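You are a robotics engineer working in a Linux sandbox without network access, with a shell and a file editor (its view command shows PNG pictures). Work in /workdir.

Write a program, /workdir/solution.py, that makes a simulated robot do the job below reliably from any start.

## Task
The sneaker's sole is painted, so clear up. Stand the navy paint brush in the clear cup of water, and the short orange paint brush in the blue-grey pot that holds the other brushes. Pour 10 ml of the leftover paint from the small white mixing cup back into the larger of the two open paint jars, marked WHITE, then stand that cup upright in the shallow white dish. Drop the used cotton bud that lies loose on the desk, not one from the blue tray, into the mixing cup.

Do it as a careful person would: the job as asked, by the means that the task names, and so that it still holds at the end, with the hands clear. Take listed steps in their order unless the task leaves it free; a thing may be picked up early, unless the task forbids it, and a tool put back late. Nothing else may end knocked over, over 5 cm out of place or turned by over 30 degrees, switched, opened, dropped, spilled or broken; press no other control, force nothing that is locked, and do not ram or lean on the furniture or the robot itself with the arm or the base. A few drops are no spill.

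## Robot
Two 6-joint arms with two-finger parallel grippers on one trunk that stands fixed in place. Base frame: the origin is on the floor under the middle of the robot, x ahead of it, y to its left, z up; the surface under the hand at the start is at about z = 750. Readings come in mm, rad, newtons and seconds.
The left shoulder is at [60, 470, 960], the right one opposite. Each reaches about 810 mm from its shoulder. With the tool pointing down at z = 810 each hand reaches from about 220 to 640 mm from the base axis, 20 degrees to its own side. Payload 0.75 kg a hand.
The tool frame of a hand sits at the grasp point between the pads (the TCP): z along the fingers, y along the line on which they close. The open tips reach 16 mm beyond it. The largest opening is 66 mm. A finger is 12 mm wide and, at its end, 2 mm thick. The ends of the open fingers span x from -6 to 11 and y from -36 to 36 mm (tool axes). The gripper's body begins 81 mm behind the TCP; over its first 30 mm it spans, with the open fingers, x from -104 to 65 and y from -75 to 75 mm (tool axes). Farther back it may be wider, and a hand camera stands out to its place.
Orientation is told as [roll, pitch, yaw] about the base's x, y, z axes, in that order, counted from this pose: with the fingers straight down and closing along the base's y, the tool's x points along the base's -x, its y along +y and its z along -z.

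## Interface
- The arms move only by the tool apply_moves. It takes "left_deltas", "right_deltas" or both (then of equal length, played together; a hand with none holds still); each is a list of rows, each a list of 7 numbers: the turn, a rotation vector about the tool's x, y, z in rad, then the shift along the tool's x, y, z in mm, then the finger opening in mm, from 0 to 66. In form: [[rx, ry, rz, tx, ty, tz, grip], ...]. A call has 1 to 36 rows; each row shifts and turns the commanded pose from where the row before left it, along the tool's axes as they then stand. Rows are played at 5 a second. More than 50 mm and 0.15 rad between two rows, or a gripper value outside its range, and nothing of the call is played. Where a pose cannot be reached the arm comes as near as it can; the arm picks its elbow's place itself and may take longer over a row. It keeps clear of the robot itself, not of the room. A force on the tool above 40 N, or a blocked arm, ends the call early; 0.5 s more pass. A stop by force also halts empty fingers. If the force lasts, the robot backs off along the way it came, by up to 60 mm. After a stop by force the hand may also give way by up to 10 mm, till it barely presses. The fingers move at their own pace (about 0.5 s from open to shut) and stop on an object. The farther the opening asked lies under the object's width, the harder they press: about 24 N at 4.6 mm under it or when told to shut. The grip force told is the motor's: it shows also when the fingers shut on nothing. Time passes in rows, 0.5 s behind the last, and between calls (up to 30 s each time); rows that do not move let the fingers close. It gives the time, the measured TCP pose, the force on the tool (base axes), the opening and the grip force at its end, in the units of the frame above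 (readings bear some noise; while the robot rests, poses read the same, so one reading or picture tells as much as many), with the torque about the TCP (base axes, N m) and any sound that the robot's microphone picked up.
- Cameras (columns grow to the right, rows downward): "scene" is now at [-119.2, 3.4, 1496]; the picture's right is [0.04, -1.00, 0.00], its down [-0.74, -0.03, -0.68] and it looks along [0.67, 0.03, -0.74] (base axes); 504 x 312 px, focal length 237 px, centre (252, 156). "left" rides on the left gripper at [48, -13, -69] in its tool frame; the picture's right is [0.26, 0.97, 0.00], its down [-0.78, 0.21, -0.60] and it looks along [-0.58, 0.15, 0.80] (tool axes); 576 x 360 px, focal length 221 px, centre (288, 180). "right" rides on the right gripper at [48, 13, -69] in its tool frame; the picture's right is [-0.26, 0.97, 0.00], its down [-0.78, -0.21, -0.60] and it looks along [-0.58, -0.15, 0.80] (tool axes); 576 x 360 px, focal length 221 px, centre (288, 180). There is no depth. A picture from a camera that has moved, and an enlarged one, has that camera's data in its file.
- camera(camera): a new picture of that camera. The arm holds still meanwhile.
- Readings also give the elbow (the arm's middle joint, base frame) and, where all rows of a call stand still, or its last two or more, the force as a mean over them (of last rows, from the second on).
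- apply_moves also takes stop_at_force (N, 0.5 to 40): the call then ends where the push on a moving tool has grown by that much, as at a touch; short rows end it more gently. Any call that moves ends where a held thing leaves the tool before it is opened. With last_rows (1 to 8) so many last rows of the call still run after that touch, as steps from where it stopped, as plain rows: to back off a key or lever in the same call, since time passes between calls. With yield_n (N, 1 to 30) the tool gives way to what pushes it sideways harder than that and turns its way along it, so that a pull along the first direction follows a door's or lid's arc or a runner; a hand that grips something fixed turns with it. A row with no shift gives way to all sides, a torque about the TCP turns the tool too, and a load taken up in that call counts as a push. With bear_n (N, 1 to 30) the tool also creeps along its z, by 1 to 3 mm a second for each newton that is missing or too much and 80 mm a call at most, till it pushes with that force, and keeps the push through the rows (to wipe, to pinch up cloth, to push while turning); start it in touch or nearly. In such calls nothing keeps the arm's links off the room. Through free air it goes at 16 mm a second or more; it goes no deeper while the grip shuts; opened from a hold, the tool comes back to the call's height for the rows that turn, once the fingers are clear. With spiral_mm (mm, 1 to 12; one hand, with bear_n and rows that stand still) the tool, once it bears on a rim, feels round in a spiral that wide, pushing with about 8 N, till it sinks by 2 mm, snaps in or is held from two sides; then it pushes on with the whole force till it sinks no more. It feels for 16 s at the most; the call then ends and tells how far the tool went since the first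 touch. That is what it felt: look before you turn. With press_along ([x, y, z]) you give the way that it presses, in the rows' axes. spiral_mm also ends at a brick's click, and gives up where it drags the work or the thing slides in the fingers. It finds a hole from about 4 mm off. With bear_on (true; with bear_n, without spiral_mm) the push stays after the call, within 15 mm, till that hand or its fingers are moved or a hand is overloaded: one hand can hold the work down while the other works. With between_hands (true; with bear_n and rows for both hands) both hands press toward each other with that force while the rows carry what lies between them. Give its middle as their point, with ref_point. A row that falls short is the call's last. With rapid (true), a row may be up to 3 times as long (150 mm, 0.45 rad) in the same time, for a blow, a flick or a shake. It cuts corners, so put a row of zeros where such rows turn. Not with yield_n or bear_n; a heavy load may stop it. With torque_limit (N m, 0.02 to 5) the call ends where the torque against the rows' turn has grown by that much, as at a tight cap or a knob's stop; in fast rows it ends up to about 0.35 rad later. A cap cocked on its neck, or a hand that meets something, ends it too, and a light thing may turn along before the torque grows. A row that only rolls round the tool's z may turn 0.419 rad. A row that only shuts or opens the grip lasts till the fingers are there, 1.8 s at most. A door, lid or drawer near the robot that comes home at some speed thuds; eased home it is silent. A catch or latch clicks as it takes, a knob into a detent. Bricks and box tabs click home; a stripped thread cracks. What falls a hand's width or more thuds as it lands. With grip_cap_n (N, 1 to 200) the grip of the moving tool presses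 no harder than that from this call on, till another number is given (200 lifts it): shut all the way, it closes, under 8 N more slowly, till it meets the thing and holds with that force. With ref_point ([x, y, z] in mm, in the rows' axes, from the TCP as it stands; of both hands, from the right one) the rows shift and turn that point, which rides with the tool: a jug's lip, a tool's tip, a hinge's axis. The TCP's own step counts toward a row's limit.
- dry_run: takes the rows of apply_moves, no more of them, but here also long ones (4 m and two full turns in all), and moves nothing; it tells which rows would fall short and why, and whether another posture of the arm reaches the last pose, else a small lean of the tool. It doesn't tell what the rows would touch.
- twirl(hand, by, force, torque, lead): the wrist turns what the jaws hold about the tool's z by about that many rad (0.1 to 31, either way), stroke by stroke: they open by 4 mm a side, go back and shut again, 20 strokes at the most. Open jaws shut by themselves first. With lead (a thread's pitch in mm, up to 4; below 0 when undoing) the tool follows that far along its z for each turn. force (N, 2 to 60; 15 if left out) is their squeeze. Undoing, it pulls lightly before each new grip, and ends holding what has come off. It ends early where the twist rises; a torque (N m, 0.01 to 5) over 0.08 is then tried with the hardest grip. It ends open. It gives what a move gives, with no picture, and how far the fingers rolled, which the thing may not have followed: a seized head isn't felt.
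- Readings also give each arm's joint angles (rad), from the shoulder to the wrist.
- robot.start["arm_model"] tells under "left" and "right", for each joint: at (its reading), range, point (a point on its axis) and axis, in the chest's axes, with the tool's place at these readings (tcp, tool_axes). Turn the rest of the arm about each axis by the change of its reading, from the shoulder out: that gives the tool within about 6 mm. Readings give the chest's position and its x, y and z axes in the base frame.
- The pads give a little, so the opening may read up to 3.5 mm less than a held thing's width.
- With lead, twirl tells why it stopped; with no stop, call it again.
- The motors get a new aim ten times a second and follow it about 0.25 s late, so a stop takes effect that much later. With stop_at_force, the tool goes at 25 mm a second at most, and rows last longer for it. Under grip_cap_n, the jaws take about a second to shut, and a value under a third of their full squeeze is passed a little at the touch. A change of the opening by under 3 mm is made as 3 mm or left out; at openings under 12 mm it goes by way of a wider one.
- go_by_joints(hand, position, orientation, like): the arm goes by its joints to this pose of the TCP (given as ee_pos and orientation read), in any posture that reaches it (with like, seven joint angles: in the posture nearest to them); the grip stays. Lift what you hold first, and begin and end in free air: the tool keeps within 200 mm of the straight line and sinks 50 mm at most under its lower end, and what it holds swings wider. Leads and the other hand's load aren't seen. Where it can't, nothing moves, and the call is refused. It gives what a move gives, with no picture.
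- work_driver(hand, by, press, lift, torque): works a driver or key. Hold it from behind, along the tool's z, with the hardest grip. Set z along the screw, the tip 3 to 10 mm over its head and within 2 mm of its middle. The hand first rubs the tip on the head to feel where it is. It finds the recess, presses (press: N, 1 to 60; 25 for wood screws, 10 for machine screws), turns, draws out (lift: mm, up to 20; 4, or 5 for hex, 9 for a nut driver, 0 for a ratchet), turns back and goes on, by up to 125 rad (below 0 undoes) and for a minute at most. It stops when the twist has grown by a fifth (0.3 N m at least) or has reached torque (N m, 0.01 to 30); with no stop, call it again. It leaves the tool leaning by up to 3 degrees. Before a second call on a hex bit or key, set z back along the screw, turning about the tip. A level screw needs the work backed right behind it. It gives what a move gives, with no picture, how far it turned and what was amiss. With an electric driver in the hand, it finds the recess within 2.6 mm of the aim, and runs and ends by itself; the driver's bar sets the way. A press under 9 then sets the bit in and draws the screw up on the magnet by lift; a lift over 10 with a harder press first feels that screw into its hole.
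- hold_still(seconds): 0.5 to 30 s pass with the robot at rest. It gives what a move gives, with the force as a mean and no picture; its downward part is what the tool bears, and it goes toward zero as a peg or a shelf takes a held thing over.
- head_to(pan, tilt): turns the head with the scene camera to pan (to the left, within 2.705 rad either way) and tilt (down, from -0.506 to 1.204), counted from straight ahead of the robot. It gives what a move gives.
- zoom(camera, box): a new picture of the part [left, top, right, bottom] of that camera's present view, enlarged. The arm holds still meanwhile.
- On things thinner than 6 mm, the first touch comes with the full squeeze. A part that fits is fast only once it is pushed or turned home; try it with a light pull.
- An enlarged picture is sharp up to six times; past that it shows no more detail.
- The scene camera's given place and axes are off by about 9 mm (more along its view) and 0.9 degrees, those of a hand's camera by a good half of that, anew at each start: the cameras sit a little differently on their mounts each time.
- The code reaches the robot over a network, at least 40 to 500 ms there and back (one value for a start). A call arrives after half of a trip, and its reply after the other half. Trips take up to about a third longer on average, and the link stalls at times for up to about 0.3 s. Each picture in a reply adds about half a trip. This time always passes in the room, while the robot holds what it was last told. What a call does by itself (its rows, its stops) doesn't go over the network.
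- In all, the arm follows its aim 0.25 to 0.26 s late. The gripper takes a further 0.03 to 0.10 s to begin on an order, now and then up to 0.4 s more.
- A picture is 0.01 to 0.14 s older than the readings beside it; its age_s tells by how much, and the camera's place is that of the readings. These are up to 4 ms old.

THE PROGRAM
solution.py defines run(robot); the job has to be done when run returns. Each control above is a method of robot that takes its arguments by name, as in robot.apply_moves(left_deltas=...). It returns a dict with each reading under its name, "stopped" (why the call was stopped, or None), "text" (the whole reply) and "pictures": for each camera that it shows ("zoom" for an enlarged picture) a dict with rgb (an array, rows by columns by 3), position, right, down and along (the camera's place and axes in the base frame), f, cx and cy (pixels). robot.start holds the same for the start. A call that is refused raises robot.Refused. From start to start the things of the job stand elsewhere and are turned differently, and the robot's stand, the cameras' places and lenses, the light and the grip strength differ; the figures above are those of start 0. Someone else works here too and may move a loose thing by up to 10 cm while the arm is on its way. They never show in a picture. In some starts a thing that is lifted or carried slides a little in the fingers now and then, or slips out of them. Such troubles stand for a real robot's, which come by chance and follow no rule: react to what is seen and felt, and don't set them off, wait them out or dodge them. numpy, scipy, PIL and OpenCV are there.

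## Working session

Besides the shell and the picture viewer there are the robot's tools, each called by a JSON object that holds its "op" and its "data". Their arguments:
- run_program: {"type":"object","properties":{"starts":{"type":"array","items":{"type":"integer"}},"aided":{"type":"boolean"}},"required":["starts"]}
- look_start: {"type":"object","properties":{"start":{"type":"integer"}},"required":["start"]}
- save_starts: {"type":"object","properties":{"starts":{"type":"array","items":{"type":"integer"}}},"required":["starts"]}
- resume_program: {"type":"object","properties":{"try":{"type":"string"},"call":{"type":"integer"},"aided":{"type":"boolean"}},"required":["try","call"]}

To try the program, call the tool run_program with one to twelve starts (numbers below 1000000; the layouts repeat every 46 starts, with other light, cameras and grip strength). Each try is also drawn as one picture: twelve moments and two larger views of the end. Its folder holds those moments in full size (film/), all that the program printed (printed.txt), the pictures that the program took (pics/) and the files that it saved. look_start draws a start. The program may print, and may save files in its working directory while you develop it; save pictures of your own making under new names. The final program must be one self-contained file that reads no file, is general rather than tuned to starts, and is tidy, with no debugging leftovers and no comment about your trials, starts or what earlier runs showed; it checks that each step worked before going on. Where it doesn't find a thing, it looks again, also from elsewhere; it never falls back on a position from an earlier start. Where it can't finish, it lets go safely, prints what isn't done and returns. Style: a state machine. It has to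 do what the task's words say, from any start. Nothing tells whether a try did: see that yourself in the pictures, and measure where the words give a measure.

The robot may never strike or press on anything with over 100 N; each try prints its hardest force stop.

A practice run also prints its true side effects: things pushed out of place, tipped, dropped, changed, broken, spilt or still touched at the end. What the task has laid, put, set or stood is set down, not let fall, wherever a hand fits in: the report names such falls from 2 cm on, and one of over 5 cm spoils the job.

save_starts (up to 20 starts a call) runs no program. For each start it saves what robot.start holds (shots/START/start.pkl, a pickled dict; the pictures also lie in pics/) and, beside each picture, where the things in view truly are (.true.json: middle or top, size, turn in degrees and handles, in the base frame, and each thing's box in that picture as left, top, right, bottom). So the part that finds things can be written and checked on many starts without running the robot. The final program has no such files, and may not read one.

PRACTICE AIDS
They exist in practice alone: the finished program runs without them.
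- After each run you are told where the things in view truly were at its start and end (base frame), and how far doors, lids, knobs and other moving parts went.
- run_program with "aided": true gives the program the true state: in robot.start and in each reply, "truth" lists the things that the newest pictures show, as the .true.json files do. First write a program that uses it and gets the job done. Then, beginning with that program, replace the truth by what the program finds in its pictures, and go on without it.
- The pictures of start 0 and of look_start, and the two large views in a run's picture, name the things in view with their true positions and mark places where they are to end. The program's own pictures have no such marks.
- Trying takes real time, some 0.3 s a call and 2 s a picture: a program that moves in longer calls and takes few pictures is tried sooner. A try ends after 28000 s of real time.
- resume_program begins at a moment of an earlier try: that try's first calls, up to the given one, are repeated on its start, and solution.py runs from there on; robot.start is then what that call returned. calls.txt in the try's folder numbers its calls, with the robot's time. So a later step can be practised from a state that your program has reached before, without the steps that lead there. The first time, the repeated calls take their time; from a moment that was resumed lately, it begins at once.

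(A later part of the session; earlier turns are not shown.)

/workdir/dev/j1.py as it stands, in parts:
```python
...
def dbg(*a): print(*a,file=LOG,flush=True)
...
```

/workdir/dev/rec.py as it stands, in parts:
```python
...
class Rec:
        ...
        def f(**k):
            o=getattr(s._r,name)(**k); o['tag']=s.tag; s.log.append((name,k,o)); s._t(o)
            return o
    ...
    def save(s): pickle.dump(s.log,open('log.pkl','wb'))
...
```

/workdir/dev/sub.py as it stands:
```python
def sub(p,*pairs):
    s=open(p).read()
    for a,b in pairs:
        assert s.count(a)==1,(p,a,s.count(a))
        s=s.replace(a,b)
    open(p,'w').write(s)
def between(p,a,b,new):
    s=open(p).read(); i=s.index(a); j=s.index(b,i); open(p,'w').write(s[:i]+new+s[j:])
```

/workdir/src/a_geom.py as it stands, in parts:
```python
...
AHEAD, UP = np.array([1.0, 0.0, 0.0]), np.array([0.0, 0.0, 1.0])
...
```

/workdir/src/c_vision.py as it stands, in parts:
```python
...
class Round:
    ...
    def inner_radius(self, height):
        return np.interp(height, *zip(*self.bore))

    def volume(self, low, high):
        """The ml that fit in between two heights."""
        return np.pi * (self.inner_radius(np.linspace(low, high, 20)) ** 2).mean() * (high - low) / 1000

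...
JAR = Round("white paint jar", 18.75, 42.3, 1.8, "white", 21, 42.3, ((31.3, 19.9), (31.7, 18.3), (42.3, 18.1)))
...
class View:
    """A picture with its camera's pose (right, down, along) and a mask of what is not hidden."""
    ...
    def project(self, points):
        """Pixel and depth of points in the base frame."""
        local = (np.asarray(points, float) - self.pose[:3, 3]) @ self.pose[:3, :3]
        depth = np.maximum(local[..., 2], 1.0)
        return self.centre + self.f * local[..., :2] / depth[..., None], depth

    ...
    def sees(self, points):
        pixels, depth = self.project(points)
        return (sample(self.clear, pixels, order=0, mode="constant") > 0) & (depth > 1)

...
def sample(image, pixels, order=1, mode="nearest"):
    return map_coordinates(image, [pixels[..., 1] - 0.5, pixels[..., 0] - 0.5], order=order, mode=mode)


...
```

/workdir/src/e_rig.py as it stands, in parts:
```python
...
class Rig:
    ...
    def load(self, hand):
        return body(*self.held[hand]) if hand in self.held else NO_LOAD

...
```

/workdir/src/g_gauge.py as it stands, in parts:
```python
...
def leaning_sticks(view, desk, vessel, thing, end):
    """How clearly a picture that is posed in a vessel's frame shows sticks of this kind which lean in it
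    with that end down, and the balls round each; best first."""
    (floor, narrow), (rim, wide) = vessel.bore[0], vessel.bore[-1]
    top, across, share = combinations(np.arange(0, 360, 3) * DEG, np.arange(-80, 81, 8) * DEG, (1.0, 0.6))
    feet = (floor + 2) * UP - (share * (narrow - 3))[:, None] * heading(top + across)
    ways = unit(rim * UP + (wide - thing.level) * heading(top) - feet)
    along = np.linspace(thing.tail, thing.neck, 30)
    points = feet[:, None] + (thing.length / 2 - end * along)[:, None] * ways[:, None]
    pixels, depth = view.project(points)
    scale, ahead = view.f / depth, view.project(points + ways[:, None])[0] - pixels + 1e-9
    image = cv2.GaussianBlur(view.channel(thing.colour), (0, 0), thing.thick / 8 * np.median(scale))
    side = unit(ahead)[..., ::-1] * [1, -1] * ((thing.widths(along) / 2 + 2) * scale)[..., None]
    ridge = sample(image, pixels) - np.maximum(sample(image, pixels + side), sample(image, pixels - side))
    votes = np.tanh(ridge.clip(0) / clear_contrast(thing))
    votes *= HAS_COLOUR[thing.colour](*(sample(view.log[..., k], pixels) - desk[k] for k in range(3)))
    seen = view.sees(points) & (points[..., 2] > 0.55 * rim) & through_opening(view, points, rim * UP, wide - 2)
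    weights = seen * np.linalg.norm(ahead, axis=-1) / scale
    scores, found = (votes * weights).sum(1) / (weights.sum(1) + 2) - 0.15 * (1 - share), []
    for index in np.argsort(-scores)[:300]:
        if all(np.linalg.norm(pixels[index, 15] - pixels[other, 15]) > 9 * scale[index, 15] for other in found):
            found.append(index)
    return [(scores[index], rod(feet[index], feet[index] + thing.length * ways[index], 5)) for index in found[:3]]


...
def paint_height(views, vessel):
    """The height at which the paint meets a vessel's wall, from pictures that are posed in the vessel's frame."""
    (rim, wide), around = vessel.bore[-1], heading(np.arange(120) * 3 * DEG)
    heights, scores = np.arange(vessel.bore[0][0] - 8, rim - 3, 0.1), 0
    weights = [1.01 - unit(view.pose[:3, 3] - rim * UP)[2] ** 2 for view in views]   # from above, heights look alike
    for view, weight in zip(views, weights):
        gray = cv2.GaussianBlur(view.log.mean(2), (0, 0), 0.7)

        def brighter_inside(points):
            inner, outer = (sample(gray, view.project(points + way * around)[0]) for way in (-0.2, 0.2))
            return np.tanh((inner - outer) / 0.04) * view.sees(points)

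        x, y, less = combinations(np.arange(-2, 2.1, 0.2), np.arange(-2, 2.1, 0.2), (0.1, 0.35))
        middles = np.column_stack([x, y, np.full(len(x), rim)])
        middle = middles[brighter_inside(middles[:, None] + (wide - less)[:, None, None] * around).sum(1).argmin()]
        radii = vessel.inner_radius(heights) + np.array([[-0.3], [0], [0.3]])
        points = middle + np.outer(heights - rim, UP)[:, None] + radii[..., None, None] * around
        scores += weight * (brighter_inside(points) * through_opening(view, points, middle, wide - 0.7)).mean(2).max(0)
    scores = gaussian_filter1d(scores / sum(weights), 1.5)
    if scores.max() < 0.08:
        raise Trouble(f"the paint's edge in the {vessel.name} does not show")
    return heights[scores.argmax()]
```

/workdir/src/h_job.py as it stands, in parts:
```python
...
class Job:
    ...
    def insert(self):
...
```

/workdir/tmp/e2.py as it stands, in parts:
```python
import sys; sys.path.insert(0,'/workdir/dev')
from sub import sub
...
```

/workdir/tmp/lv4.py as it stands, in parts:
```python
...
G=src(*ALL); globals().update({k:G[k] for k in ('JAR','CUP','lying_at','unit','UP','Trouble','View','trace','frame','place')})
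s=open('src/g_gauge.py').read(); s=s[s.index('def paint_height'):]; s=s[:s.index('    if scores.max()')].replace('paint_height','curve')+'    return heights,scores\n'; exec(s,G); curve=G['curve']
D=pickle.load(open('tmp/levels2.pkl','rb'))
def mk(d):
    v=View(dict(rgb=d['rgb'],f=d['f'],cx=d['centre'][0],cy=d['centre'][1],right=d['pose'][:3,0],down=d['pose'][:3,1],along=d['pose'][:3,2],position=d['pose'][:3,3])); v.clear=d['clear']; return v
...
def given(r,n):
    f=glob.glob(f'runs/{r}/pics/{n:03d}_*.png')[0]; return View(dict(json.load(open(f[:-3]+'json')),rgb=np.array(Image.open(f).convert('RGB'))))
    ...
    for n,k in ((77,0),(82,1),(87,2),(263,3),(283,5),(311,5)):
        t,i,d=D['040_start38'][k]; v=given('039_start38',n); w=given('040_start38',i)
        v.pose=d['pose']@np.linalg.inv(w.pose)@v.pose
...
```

View /workdir/tmp/a.png

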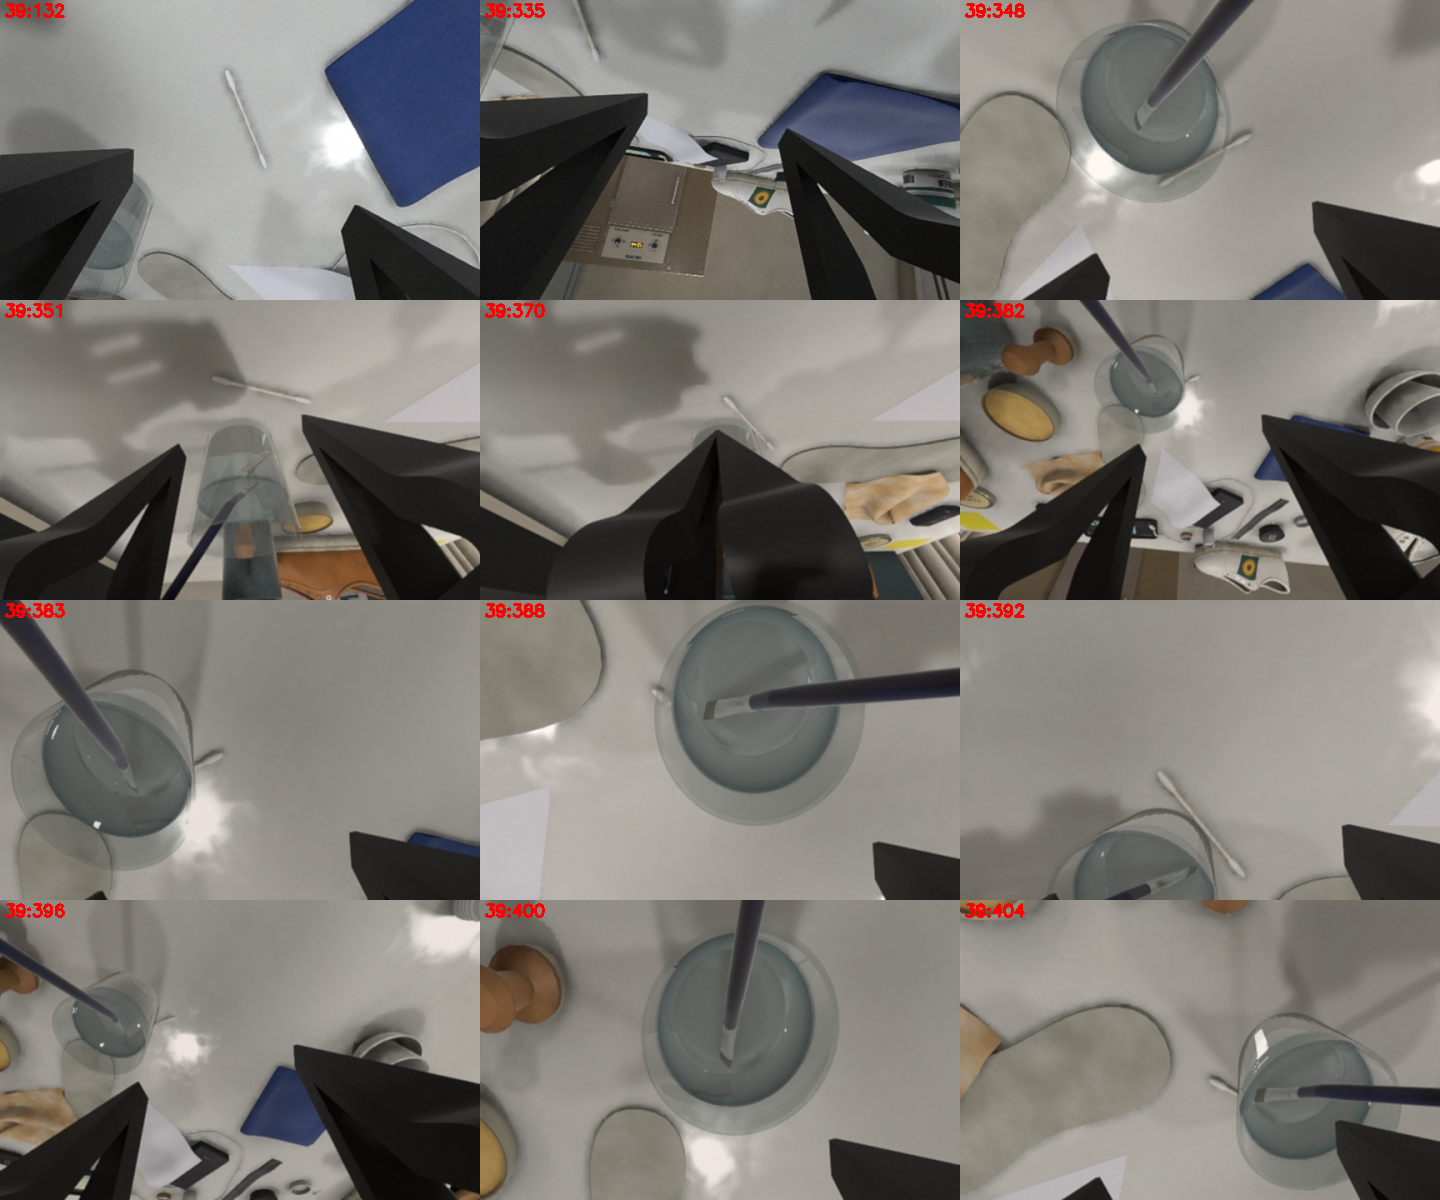

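```bash
cd /workdir && python - <<'EOF'
s=open('tmp/lv4.py').read()
s=s.replace("w=given('040_start38',i)","w=View(L[i][2]['pictures']['zoom'])").replace("    O=[]\n","    O=[]; L=pickle.load(open('runs/040_start38/log.pkl','rb'))\n")
open('tmp/lv4.py','w').write(s)
EOF
./py tmp/lv4.py
```

```text
77 66 [ 0.1 -0.2 -0.1]
82 70 [ 1.2  0.7 -0.2]
87 74 [ 0.5 -0.6  0.9]
263 210 [-34.1   8.1  -7.5]
283 228 [-33.2   7.4  -7.4]
311 228 [-34.4   8.2  -8.6]
```

View /workdir/tmp/a.png

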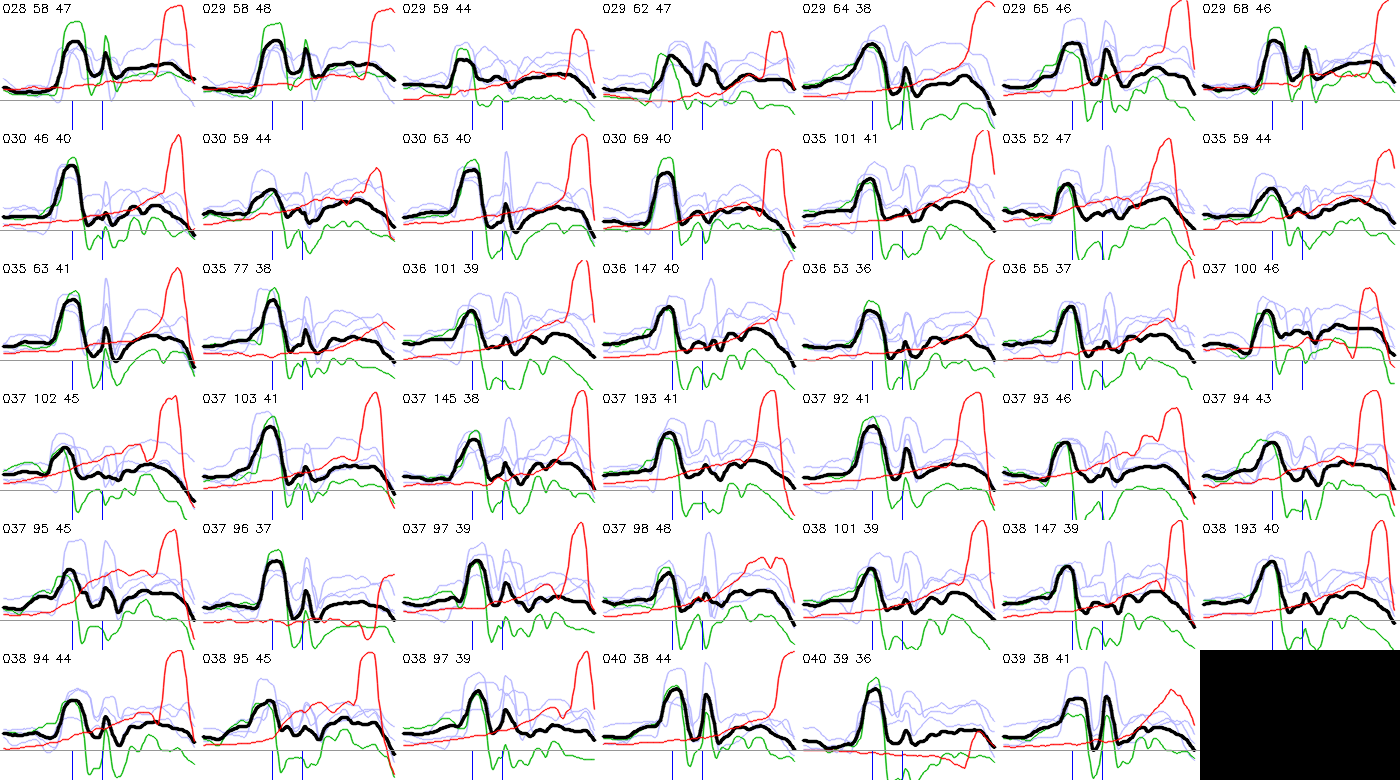

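```bash
cd /workdir && cat > tmp/e3.py <<'EOF'
import sys; sys.path.insert(0,'/workdir/dev')
from sub import sub
sub('/workdir/src/g_gauge.py',('''    scores = gaussian_filter1d(scores / sum(weights), 1.5)
''','''    ledge = np.abs(np.gradient(vessel.inner_radius(heights), heights)) > 1   # shows an edge wherever the paint stands
    scores = gaussian_filter1d(scores / sum(weights), 1.5) / (1 + binary_dilation(ledge, iterations=8))
'''),('rim - 3, 0.1)','rim - 1.5, 0.1)'))
EOF
./py tmp/e3.py; cat > tmp/lv5.py <<'EOF'
from lv4 import *
ph=G['paint_height']
for r,O in D.items():
    E=[mk(d) for t,i,d in O if t=='examine'][-3:]; P=[mk(d) for t,i,d in O if t=='pour']
    a=ph([P[0],*E],JAR); B=[ph([v],JAR) for v in P[2::3]]
    txt=open(f'runs/{r}/dbg.txt').read() if r!='039_start38' else ''
    print(r,'cup',re.findall(r'level cup \[ 0 (.*) \]',txt)[-1:], '%.1f'%a,np.round(B,1),'dose',np.round([JAR.volume(a,b) for b in B],1),'tilts',re.findall(r'tilts (.*)',txt)[-1:])
EOF
PYTHONPATH=tmp ./py tmp/lv5.py
```

```text
Traceback (most recent call last):
  File "/workdir/tmp/lv5.py", line 1, in <module>
    from lv4 import *
  File "/workdir/tmp/lv4.py", line 1, in <module>
    from off import *
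  File "/workdir/dev/off.py", line 3, in <module>
    import vz
  File "/workdir/dev/vz.py", line 1, in <module>
    import numpy as np, cv2, pickle
ModuleNotFoundError: No module named 'cv2'
```

```bash
cd /workdir && ./py tmp/lv5.py
```

```text
028_start58 cup ['20.3'] 29.3 [38.] dose [9.5] tilts ['[77.3]']
029_start58 cup ['20.4'] 29.3 [38.8] dose [10.4] tilts ['[76.99]']
029_start59 cup ['20.3'] 28.0 [37.7] dose [10.8] tilts ['[77.3]']
029_start62 cup ['20.8'] 28.9 [37.2 37.2 37.3] dose [9.2 9.2 9.3] tilts ['[75.75 77.8  79.85]']
029_start64 cup ['21.8'] 29.0 [38.7] dose [10.7] tilts ['[72.65]']
029_start65 cup ['21.7'] 29.0 [38.3] dose [10.2] tilts ['[72.96]']
029_start68 cup ['21.0'] 29.1 [38.9] dose [10.7] tilts ['[75.13]']
030_start46 cup ['21.6'] 29.0 [37.9] dose [9.8] tilts ['[73.27]']
030_start59 cup ['21.1'] 29.0 [37.7] dose [9.6] tilts ['[74.82]']
030_start63 cup ['21.5'] 29.1 [38.2] dose [10.] tilts ['[73.58]']
030_start69 cup ['21.7'] 28.6 [36.9 36.8 37.4] dose [9.3 9.2 9.8] tilts ['[72.96 74.86 77.04]']
035_start101 cup ['20.6'] 28.9 [38.5] dose [10.6] tilts ['[76.37]']
035_start52 cup ['21.2'] 28.7 [37.1] dose [9.4] tilts ['[74.51]']
035_start59 cup ['21.1'] 28.9 [36.9 38.8] dose [ 8.9 10.9] tilts ['[74.82 77.68]']
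035_start63 cup ['21.6'] 29.1 [37.8] dose [9.6] tilts ['[73.27]']
035_start77 cup ['21.5'] 29.1 [36.9 37.3 40.7] dose [ 8.7  9.1 12.6] tilts ['[73.58 77.09 79.52]']
036_start101 cup ['20.5'] 28.9 [38.4] dose [10.5] tilts ['[76.68]']
036_start147 cup ['20.3'] 28.7 [39.] dose [11.3] tilts ['[77.3]']
036_start53 cup ['20.6'] 28.7 [39.4] dose [11.8] tilts ['[76.37]']
036_start55 cup ['20.2'] 28.9 [38.8] dose [10.9] tilts ['[77.61]']
037_start100 cup ['20.8'] 28.6 [37.1] dose [9.5] tilts ['[75.2]']
037_start102 cup ['20.6'] 28.4 [37.6] dose [10.3] tilts ['[75.68]']
037_start103 cup ['20.7'] 28.8 [37.6] dose [9.8] tilts ['[75.44]']
037_start145 cup ['21.2'] 29.2 [38.2] dose [9.9] tilts ['[74.24]']
037_start193 cup ['20.1'] 28.8 [37.4] dose [9.5] tilts ['[76.88]']
037_start92 cup ['21.9'] 29.1 [37.  37.2 37.8] dose [8.8 9.  9.6] tilts ['[72.56 75.3  77.58]']
037_start93 cup ['21.9'] 28.5 [36.  37.7] dose [ 8.5 10.2] tilts ['[72.56 75.96]']
037_start94 cup ['21.9'] 29.1 [37.3 37.6] dose [9.1 9.4] tilts ['[72.56 74.61]']
037_start95 cup ['21.8'] 28.7 [37.5] dose [9.8] tilts ['[72.8]']
037_start96 cup ['21.0'] 29.4 [38.9] dose [10.4] tilts ['[74.72]']
037_start97 cup ['21.8'] 29.4 [38.1] dose [9.5] tilts ['[72.8]']
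037_start98 cup ['21.7'] 28.7 [33.8 36.6 37.7] dose [ 5.9  8.8 10. ] tilts ['[73.04 78.54 81.11]']
038_start101 cup ['20.5'] 28.9 [38.2] dose [10.3] tilts ['[75.92]']
038_start147 cup ['20.3'] 28.6 [38.] dose [10.4] tilts ['[76.4]']
038_start193 cup ['20.4'] 29.0 [38.2] dose [10.1] tilts ['[76.16]']
038_start94 cup ['21.8'] 29.1 [36.8 38. ] dose [8.5 9.8] tilts ['[72.8 76. ]']
038_start95 cup ['21.2'] 28.8 [37.1 37.2] dose [9.2 9.3] tilts ['[74.24 75.93]']
038_start97 cup ['21.8'] 29.5 [37.8 38.5] dose [9.1 9.8] tilts ['[72.8 74.8]']
040_start38 cup ['20.9'] 29.4 [39.1] dose [10.6] tilts ['[74.96]']
040_start39 cup ['21.7'] 29.3 [37.7 37.9] dose [9.2 9.4] tilts ['[73.04 74.72]']
039_start38 cup [] 29.6 [37.3] dose [8.4] tilts []
```

```bash
cd /workdir && sed -i 's/rim - 1.5, 0.1)/rim - 3, 0.1)/' src/g_gauge.py && cat > tmp/lv6.py <<'EOF'
from lv4 import *
ph=G['paint_height']; T=[]
for r in sys.argv[1:]:
    P=[mk(d) for t,i,d in D[r] if t=='pour']; V=[P[0]]+P[2::3]; V+=V[-1:]*(4-len(V))
    for v in V:
        h=ph([v],JAR); c,d=v.project(JAR.height*UP); s=JAR.radius*v.f/d*1.35
        k=175/s; M=np.array([[k,0,175-k*c[0]],[0,k,150-k*c[1]]]); im=cv2.warpAffine(v.rgb,M,(350,270),flags=cv2.INTER_CUBIC)
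        cv2.putText(im,'%s %.1f'%(r,h),(2,14),0,.5,(255,0,0),1); T.append(im)
Image.fromarray(np.vstack([np.hstack(T[i:i+4]) for i in range(0,len(T),4)])).save('tmp/a.png')
EOF
./py tmp/lv6.py 037_start98 035_start77 037_start92 029_start62; grep -A32 "== pour" runs/037_start98/dbg.txt | grep "hold\|level\|tilts"
```

```text
   hold1 0.66 [ 0.2 -0.8 -0.7] [0.1 0.1 0.4] width 49.9 tilt 0.5 ('true', [-0.0, -5.0, -0.0])
   hold1 0.51 [ 0.   0.2 -0.5] [ 0.2 -0.  -0.9] width 49.9 tilt 35.3 ('true', [-1.0, -5.0, -1.0])
   level jar [ 0 28.7 ]
   hold1 0.51 [-0.2  0.5 -0.2] [-0.2 -0.   0.2] width 49.9 tilt 44.4 ('true', [-1.0, -5.0, -0.0])
   hold1 0.46 [-0.2 -0.5  0. ] [ 0.2 -0.2  0.2] width 49.9 tilt 71.0 ('true', [-0.0, -5.0, -1.0])
   hold1 0.46 [-0.  -0.   0.2] [-0.   0.   0.2] width 49.9 tilt 72.6 ('true', [-1.0, -6.0, -1.0])
   hold1 0.50 [-0.   0.  -0.5] [ 0.1  0.  -0.8] width 49.9 tilt 34.6 ('true', [-0.0, -5.0, -2.0])
   level jar [ 0 33.8 ]
   tilts [73.04 78.54]
   hold1 0.63 [-0.2 -0.2  0. ] [-0.2  0.   0.7] width 49.9 tilt 0.4 ('true', [0.0, -4.0, 1.0])
   hold1 0.50 [-0.   0.2 -0.2] [ 0.1 -0.  -0.6] width 49.9 tilt 35.3 ('true', [0.0, -6.0, -2.0])
   hold1 0.52 [ 1.  -1.5 -0.2] [-0.6  0.3 -2.6] width 49.1 tilt 44.4 ('true', [-2.0, -5.0, -3.0])
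   hold1 0.48 [-0.  -1.   0.2] [ 0.1 -0.2  0.4] width 49.1 tilt 75.7 ('true', [-1.0, -5.0, -1.0])
   hold1 0.51 [0.2 0.  0.4] [0. 0. 0.] width 49.1 tilt 78.8 ('true', [-1.0, -6.0, -1.0])
   hold1 0.50 [-0.2  0.7 -0.4] [-0.1 -0.  -0.5] width 49.1 tilt 35.6 ('true', [-0.0, -5.0, -1.0])
   level jar [ 0 36.6 ]
   tilts [73.04 78.54 81.11]
   hold1 0.65 [-0.2 -0.3 -0.2] [-0.1  0.   0.6] width 49.1 tilt 0.4 ('true', [-0.0, -5.0, -1.0])
   hold1 0.50 [-0.2  0.2 -0.5] [ 0.2  0.  -0.5] width 49.1 tilt 35.3 ('true', [0.0, -5.0, -2.0])
   hold1 0.50 [ 0.   0.2 -0.2] [-0.1  0.2  0. ] width 49.1 tilt 46.4 ('true', [-1.0, -6.0, -1.0])
   hold1 0.51 [-0.2 -0.8 -0.2] [ 0.1 -0.2  0.2] width 49.1 tilt 78.8 ('true', [-1.0, -6.0, -2.0])
   hold1 0.49 [-0.   0.2 -0. ] [0.  0.  0.2] width 49.1 tilt 81.0 ('true', [-0.0, -6.0, -3.0])
   hold1 0.50 [-0.   0.4  0. ] [ 0.   0.  -0.6] width 49.1 tilt 35.2 ('true', [-0.0, -5.0, -2.0])
   level jar [ 0 37.7 ]
   tilts [73.04 78.54 81.11]
   hold1 0.60 [0.  2.5 0.7] [-3.7  0.  -5.3] width 47.8 tilt 2.5 ('true', [-2.0, 6.0, -8.0])
   hold1 0.42 [-0.2  0.4  0.7] [ 0.1  0.  -0.2] width 47.8 tilt 35.5 ('true', [0.0, 5.0, -1.0])
   hold1 0.64 [ 0.3 -0.3 -0.2] [ 0.  -0.2 -0.2] width 47.8 tilt 0.2 ('true', [0.0, 5.0, 0.0])
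   hold1 0.62 [ 0.  -1.1  0.3] [1.7 0.2 0.6] width 3.6  ('true', [-4.0, 3.0, 2.0])
   hold2 0.57 [ 0.  -0.2  0. ] [-0.2  0.2  1.8] width 3.6  ('true', [-4.0, -1.0, -2.0])
```

View /workdir/tmp/a.png

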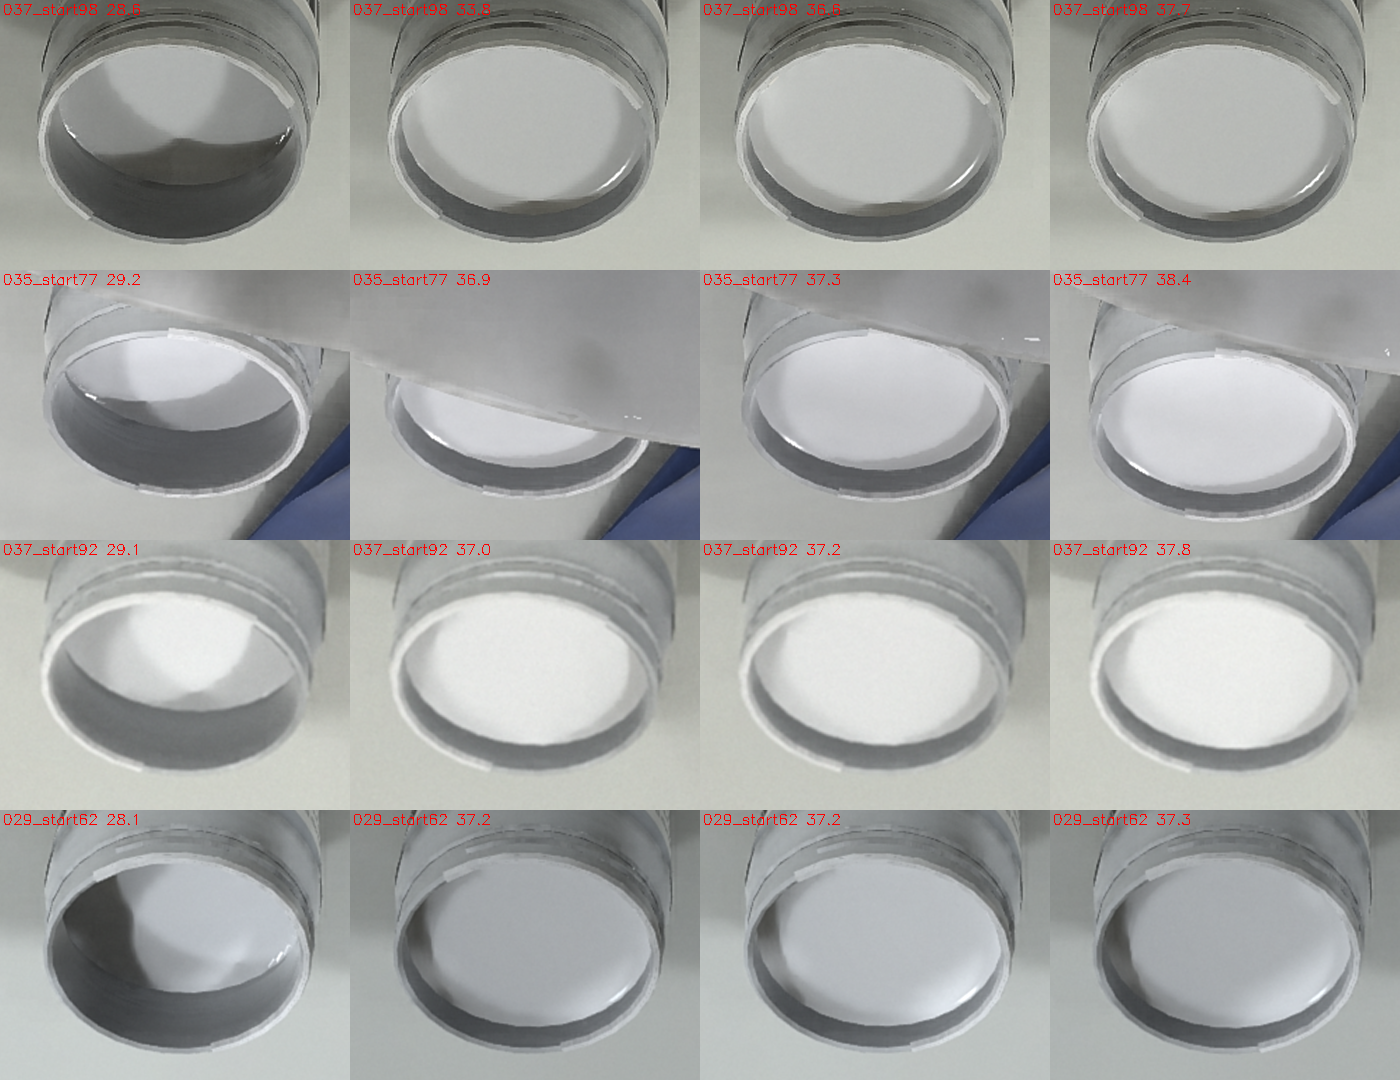

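```bash
cd /workdir && cat > tmp/lv7.py <<'EOF'
from lv4 import *
s0=open('src/g_gauge.py').read(); s0=s0[s0.index('def paint_height'):]
def variant(name,*subs):
    s=s0.replace('paint_height',name).replace("    return heights[scores.argmax()]","    h=heights[scores.argmax()]; return h,scores.max(),scores[np.abs(heights-h)>1.3].max()").replace('< 0.08','< -1')
    for a,b in subs: assert a in s; s=s.replace(a,b)
    exec(s,G); return G[name]
old='''        def brighter_inside(points):
            inner, outer = (sample(gray, view.project(points + way * around)[0]) for way in (-0.2, 0.2))
            return np.tanh((inner - outer) / 0.04) * view.sees(points)
'''
def sharp(far,k): return '''        def brighter_inside(points,soft=0):
            inner, outer, a, b = (sample(gray, view.project(points + way * around)[0]) for way in (-0.2, 0.2, -%f, %f))
            return np.tanh((inner - outer - soft*(a-b)*%f) / 0.04) * view.sees(points)
'''%(far,far,k)
use=('(brighter_inside(points) *','(brighter_inside(points,1) *')
Vs=[variant('v0'),variant('v1',(old,sharp(1.0,0.2)),use),variant('v2',(old,sharp(1.5,0.133)),use),variant('v3',(old,sharp(0.8,0.25)),use)]
R=[]
for r,O in D.items():
    E=[mk(d) for t,i,d in O if t=='examine'][-3:]; P=[mk(d) for t,i,d in O if t=='pour']
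    for kind,V in [('b',[P[0],*E])]+[('a',[v]) for v in P[2::3]]:
        o=[f(V,JAR) for f in Vs]; R.append((r,kind,o))
        if max(x[0] for x in o)-min(x[0] for x in o)>0.45 or max(x[2]/x[1] for x in o)>0.75: print(r,kind,' | '.join('%.1f %.2f %.2f'%x for x in o))
for kind in 'ba':
    A=np.array([o for r,k,o in R if k==kind]); print(kind,'mean',A[...,0].mean(0),'sd',A[...,0].std(0),'minpeak',A[...,1].min(0),'ratio mean',(A[...,2]/A[...,1]).mean(0),'max',(A[...,2]/A[...,1]).max(0))
EOF
./py tmp/lv7.py
```

```text
028_start58 a 38.0 0.43 0.38 | 37.8 0.41 0.01 | 37.8 0.43 0.03 | 37.8 0.41 0.01
029_start58 a 38.8 0.41 0.38 | 38.5 0.40 0.03 | 38.7 0.42 0.17 | 38.6 0.39 0.03
029_start59 b 28.0 0.19 0.12 | 28.2 0.18 0.08 | 28.1 0.18 0.14 | 28.2 0.17 0.08
029_start62 a 37.2 0.20 0.13 | 35.8 0.05 0.04 | 37.4 0.06 0.04 | 36.3 0.05 0.04
029_start64 a 38.7 0.45 0.34 | 38.6 0.42 0.01 | 38.6 0.44 0.01 | 38.6 0.40 0.01
030_start59 b 29.0 0.18 0.14 | 28.9 0.16 0.09 | 29.0 0.17 0.12 | 28.9 0.15 0.08
035_start77 a 38.4 0.17 0.13 | 37.5 0.02 0.01 | 36.8 0.01 0.01 | 37.5 0.02 0.01
037_start102 a 37.6 0.43 0.32 | 37.0 0.37 0.07 | 37.1 0.41 0.07 | 37.0 0.34 0.06
037_start92 a 37.2 0.45 0.37 | 37.1 0.41 0.01 | 37.1 0.44 0.01 | 37.1 0.38 0.01
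037_start92 a 37.8 0.45 0.37 | 37.7 0.41 0.01 | 37.7 0.44 0.03 | 37.6 0.38 0.01
037_start94 a 37.3 0.46 0.37 | 37.0 0.43 0.03 | 37.1 0.45 0.03 | 37.0 0.42 0.04
037_start96 a 39.2 0.21 0.12 | 38.5 0.17 0.06 | 38.6 0.17 0.06 | 38.5 0.17 0.05
037_start98 a 33.8 0.22 0.20 | 36.5 0.07 0.05 | 36.4 0.09 0.07 | 36.6 0.08 0.03
037_start98 a 36.6 0.30 0.25 | 36.7 0.14 0.05 | 36.7 0.19 0.06 | 36.8 0.11 0.05
037_start98 a 37.7 0.29 0.28 | 37.8 0.14 0.11 | 37.8 0.19 0.11 | 37.9 0.12 0.10
038_start95 a 37.1 0.39 0.24 | 36.6 0.26 0.04 | 36.6 0.33 0.07 | 36.6 0.20 0.03
040_start39 a 37.7 0.32 0.28 | 37.7 0.31 0.07 | 37.7 0.33 0.09 | 37.7 0.29 0.06
b mean [28.95 29.   29.   29.  ] sd [0.32 0.3  0.3  0.29] minpeak [0.18 0.16 0.17 0.15] ratio mean [0.58 0.4  0.58 0.36] max [0.78 0.63 0.8  0.6 ]
a mean [37.72 37.61 37.64 37.61] sd [0.89 0.79 0.76 0.77] minpeak [0.08 0.02 0.01 0.02] ratio mean [0.58 0.15 0.15 0.15] max [0.99 0.8  0.98 0.81]
```

```bash
cd /workdir && python - <<'EOF'
s=open('tmp/lv7.py').read()
i=s.index('Vs=['); j=s.index('\n',i)
s=s[:i]+"wide=('np.arange(-2, 2.1, 0.2), np.arange(-2, 2.1, 0.2)','np.arange(-5, 5.1, 0.2), np.arange(-5, 5.1, 0.2)')\nVs=[variant('v0',wide),variant('v1',(old,sharp(1.0,0.2)),use),variant('v2',(old,sharp(1.0,0.2)),use,wide)]"+s[j:]
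s=s.replace("or max(x[2]/x[1] for x in o)>0.75","or o[2][2]/o[2][1]>0.5 or o[2][1]<0.15")
open('tmp/lv7.py','w').write(s)
EOF
time ./py tmp/lv7.py
```

```text
029_start62 b 28.9 0.20 0.13 | 29.1 0.19 0.10 | 29.1 0.19 0.10
029_start62 a 37.2 0.20 0.13 | 35.8 0.05 0.04 | 35.8 0.05 0.04
030_start59 b 29.0 0.18 0.14 | 28.9 0.16 0.09 | 28.9 0.16 0.09
030_start59 a 37.7 0.28 0.17 | 37.7 0.13 0.05 | 37.7 0.13 0.05
035_start52 b 28.7 0.21 0.15 | 28.7 0.20 0.10 | 28.7 0.20 0.10
035_start77 a 38.2 0.41 0.16 | 37.5 0.02 0.01 | 38.0 0.33 0.00
037_start102 a 37.6 0.43 0.32 | 37.0 0.37 0.07 | 37.0 0.37 0.07
037_start145 b 29.2 0.23 0.14 | 29.2 0.18 0.12 | 29.2 0.18 0.12
037_start96 a 39.2 0.21 0.12 | 38.5 0.17 0.06 | 38.5 0.17 0.06
037_start98 b 28.7 0.21 0.14 | 28.8 0.18 0.11 | 28.8 0.18 0.11
037_start98 a 33.8 0.22 0.20 | 36.5 0.07 0.05 | 36.5 0.07 0.05
037_start98 a 36.6 0.30 0.25 | 36.7 0.14 0.05 | 36.7 0.14 0.05
037_start98 a 37.7 0.29 0.28 | 37.8 0.14 0.11 | 37.8 0.14 0.11
038_start95 a 37.1 0.39 0.24 | 36.6 0.26 0.04 | 36.6 0.26 0.04
040_start39 a 37.9 0.08 0.01 | 37.7 0.06 0.02 | 37.7 0.06 0.02
039_start38 a 38.8 0.42 0.23 | 37.1 0.05 0.01 | 38.5 0.30 0.01
b mean [28.95 29.   29.  ] sd [0.32 0.3  0.3 ] minpeak [0.18 0.16 0.16] ratio mean [0.58 0.4  0.4 ] max [0.78 0.63 0.63]
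a mean [37.74 37.61 37.64] sd [0.9  0.79 0.79] minpeak [0.08 0.02 0.05] ratio mean [0.57 0.15 0.14] max [0.99 0.8  0.8 ]
real	2m4.641s
user	1m49.976s
sys	0m14.732s
```

```bash
cd /workdir && cat > tmp/lv8.py <<'EOF'
from lv4 import *
heading=G['heading']; T=[]; S=[]
for r,O in D.items():
    P=[mk(d) for t,i,d in O if t=='pour']
    for n,v in enumerate(P):
        if n and n%3!=2: continue
        pts=18.2*heading(np.arange(120)*3*np.pi/180)+37.5*UP
        ok=G['through_opening'](v,pts,42.3*UP,17.4); S.append(((v.sees(pts)&ok).mean(),ok.mean(),r,n,v))
S.sort(key=lambda x:x[0]); print([round(x[0],2) for x in S[:25]])
for a,b,r,n,v in S[:10]+[x for x in S if x[2]=='029_start62'][:2]:
    im=v.rgb.copy(); im[...,2][v.clear==0]//=2; im=cv2.resize(im,(360,225),interpolation=cv2.INTER_AREA); cv2.putText(im,'%s %d %.2f/%.2f'%(r,n,a,b),(2,14),0,.5,(255,0,0),1); T.append(im)
Image.fromarray(np.vstack([np.hstack(T[i:i+4]) for i in range(0,len(T),4)])).save('tmp/a.png')
EOF
./py tmp/lv8.py
```

```text
[np.float64(0.43), np.float64(0.43), np.float64(0.43), np.float64(0.43), np.float64(0.43), np.float64(0.43), np.float64(0.43), np.float64(0.43), np.float64(0.43), np.float64(0.43), np.float64(0.44), np.float64(0.44), np.float64(0.44), np.float64(0.44), np.float64(0.44), np.float64(0.44), np.float64(0.44), np.float64(0.44), np.float64(0.44), np.float64(0.44), np.float64(0.44), np.float64(0.44), np.float64(0.44), np.float64(0.44), np.float64(0.44)]
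```

View /workdir/tmp/a.png

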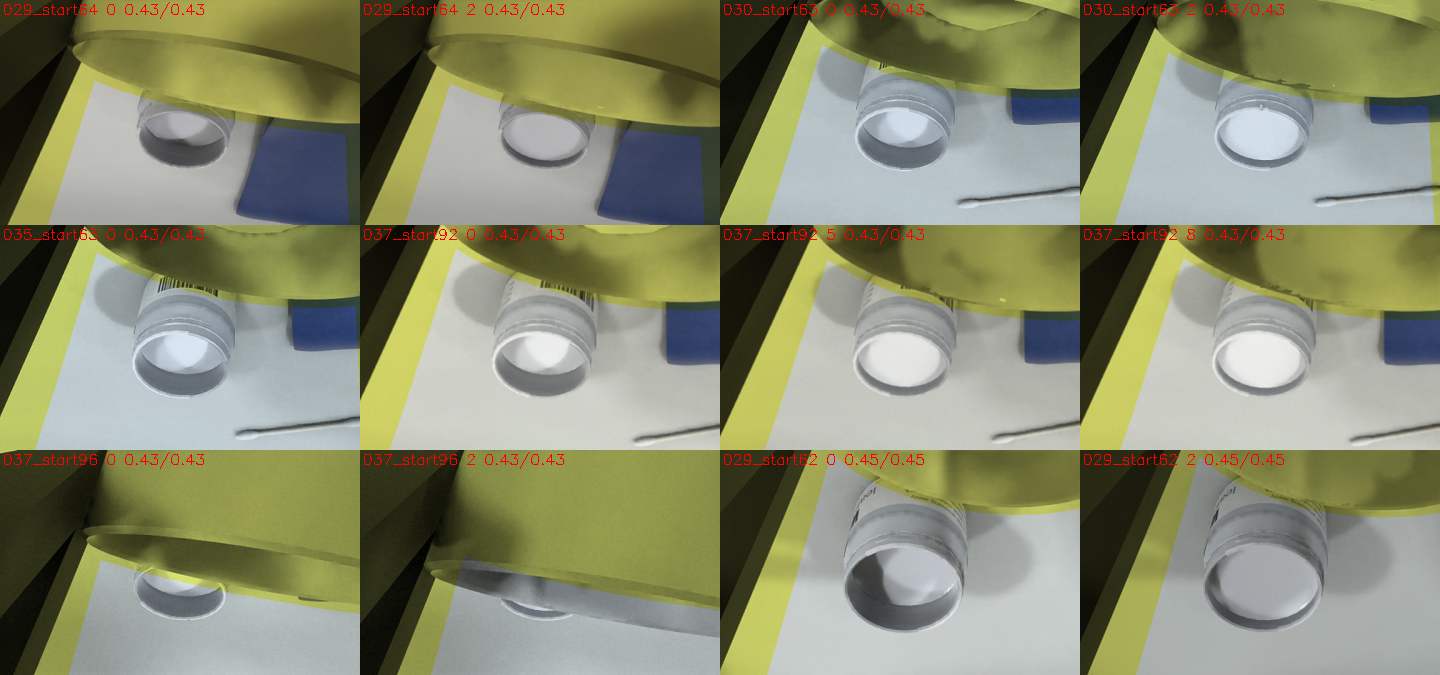

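```bash
cd /workdir && cat > tmp/lv9.py <<'EOF'
from lv4 import *
s=open('src/g_gauge.py').read(); s=s[s.index('def paint_height'):]; s=s[:s.index('    if scores.max()')].replace('paint_height','cv').replace('np.arange(-2, 2.1, 0.2)','np.arange(-5, 5.1, 0.2)')+'    return heights[scores.argmax()],scores.max(),middle\n'; exec(s,G)
heading=G['heading']; T=[]; ar=heading(np.arange(60)*6*np.pi/180)
for r,n in (('029_start62',2),('029_start62',5),('029_start62',8),('040_start39',2),('040_start39',5),('030_start59',2),('037_start98',2),('037_start96',2)):
    v=[mk(d) for t,i,d in D[r] if t=='pour'][n]; h,sc,m=G['cv']([v],JAR)
    c,d=v.project(m); k=175/(JAR.radius*v.f/d*1.25); M=np.array([[k,0,175-k*c[0]],[0,k,150-k*c[1]]]); im=cv2.warpAffine(v.rgb,M,(350,290),flags=cv2.INTER_CUBIC)
    for P,col in ((m+18*ar,(255,0,0)),(m+(h-42.3)*UP+18.2*ar,(0,200,0))):
        for u in v.project(P)[0]: cv2.circle(im,tuple((M@np.r_[u-.5,1]).round().astype(int)),1,col,-1)
    cv2.putText(im,'%s %d %.1f %.2f %s'%(r,n,h,sc,m[:2].round(1)),(2,14),0,.45,(255,0,0),1); T.append(im)
Image.fromarray(np.vstack([np.hstack(T[i:i+4]) for i in range(0,len(T),4)])).save('tmp/a.png')
EOF
./py tmp/lv9.py
```

```text
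(no output)
```

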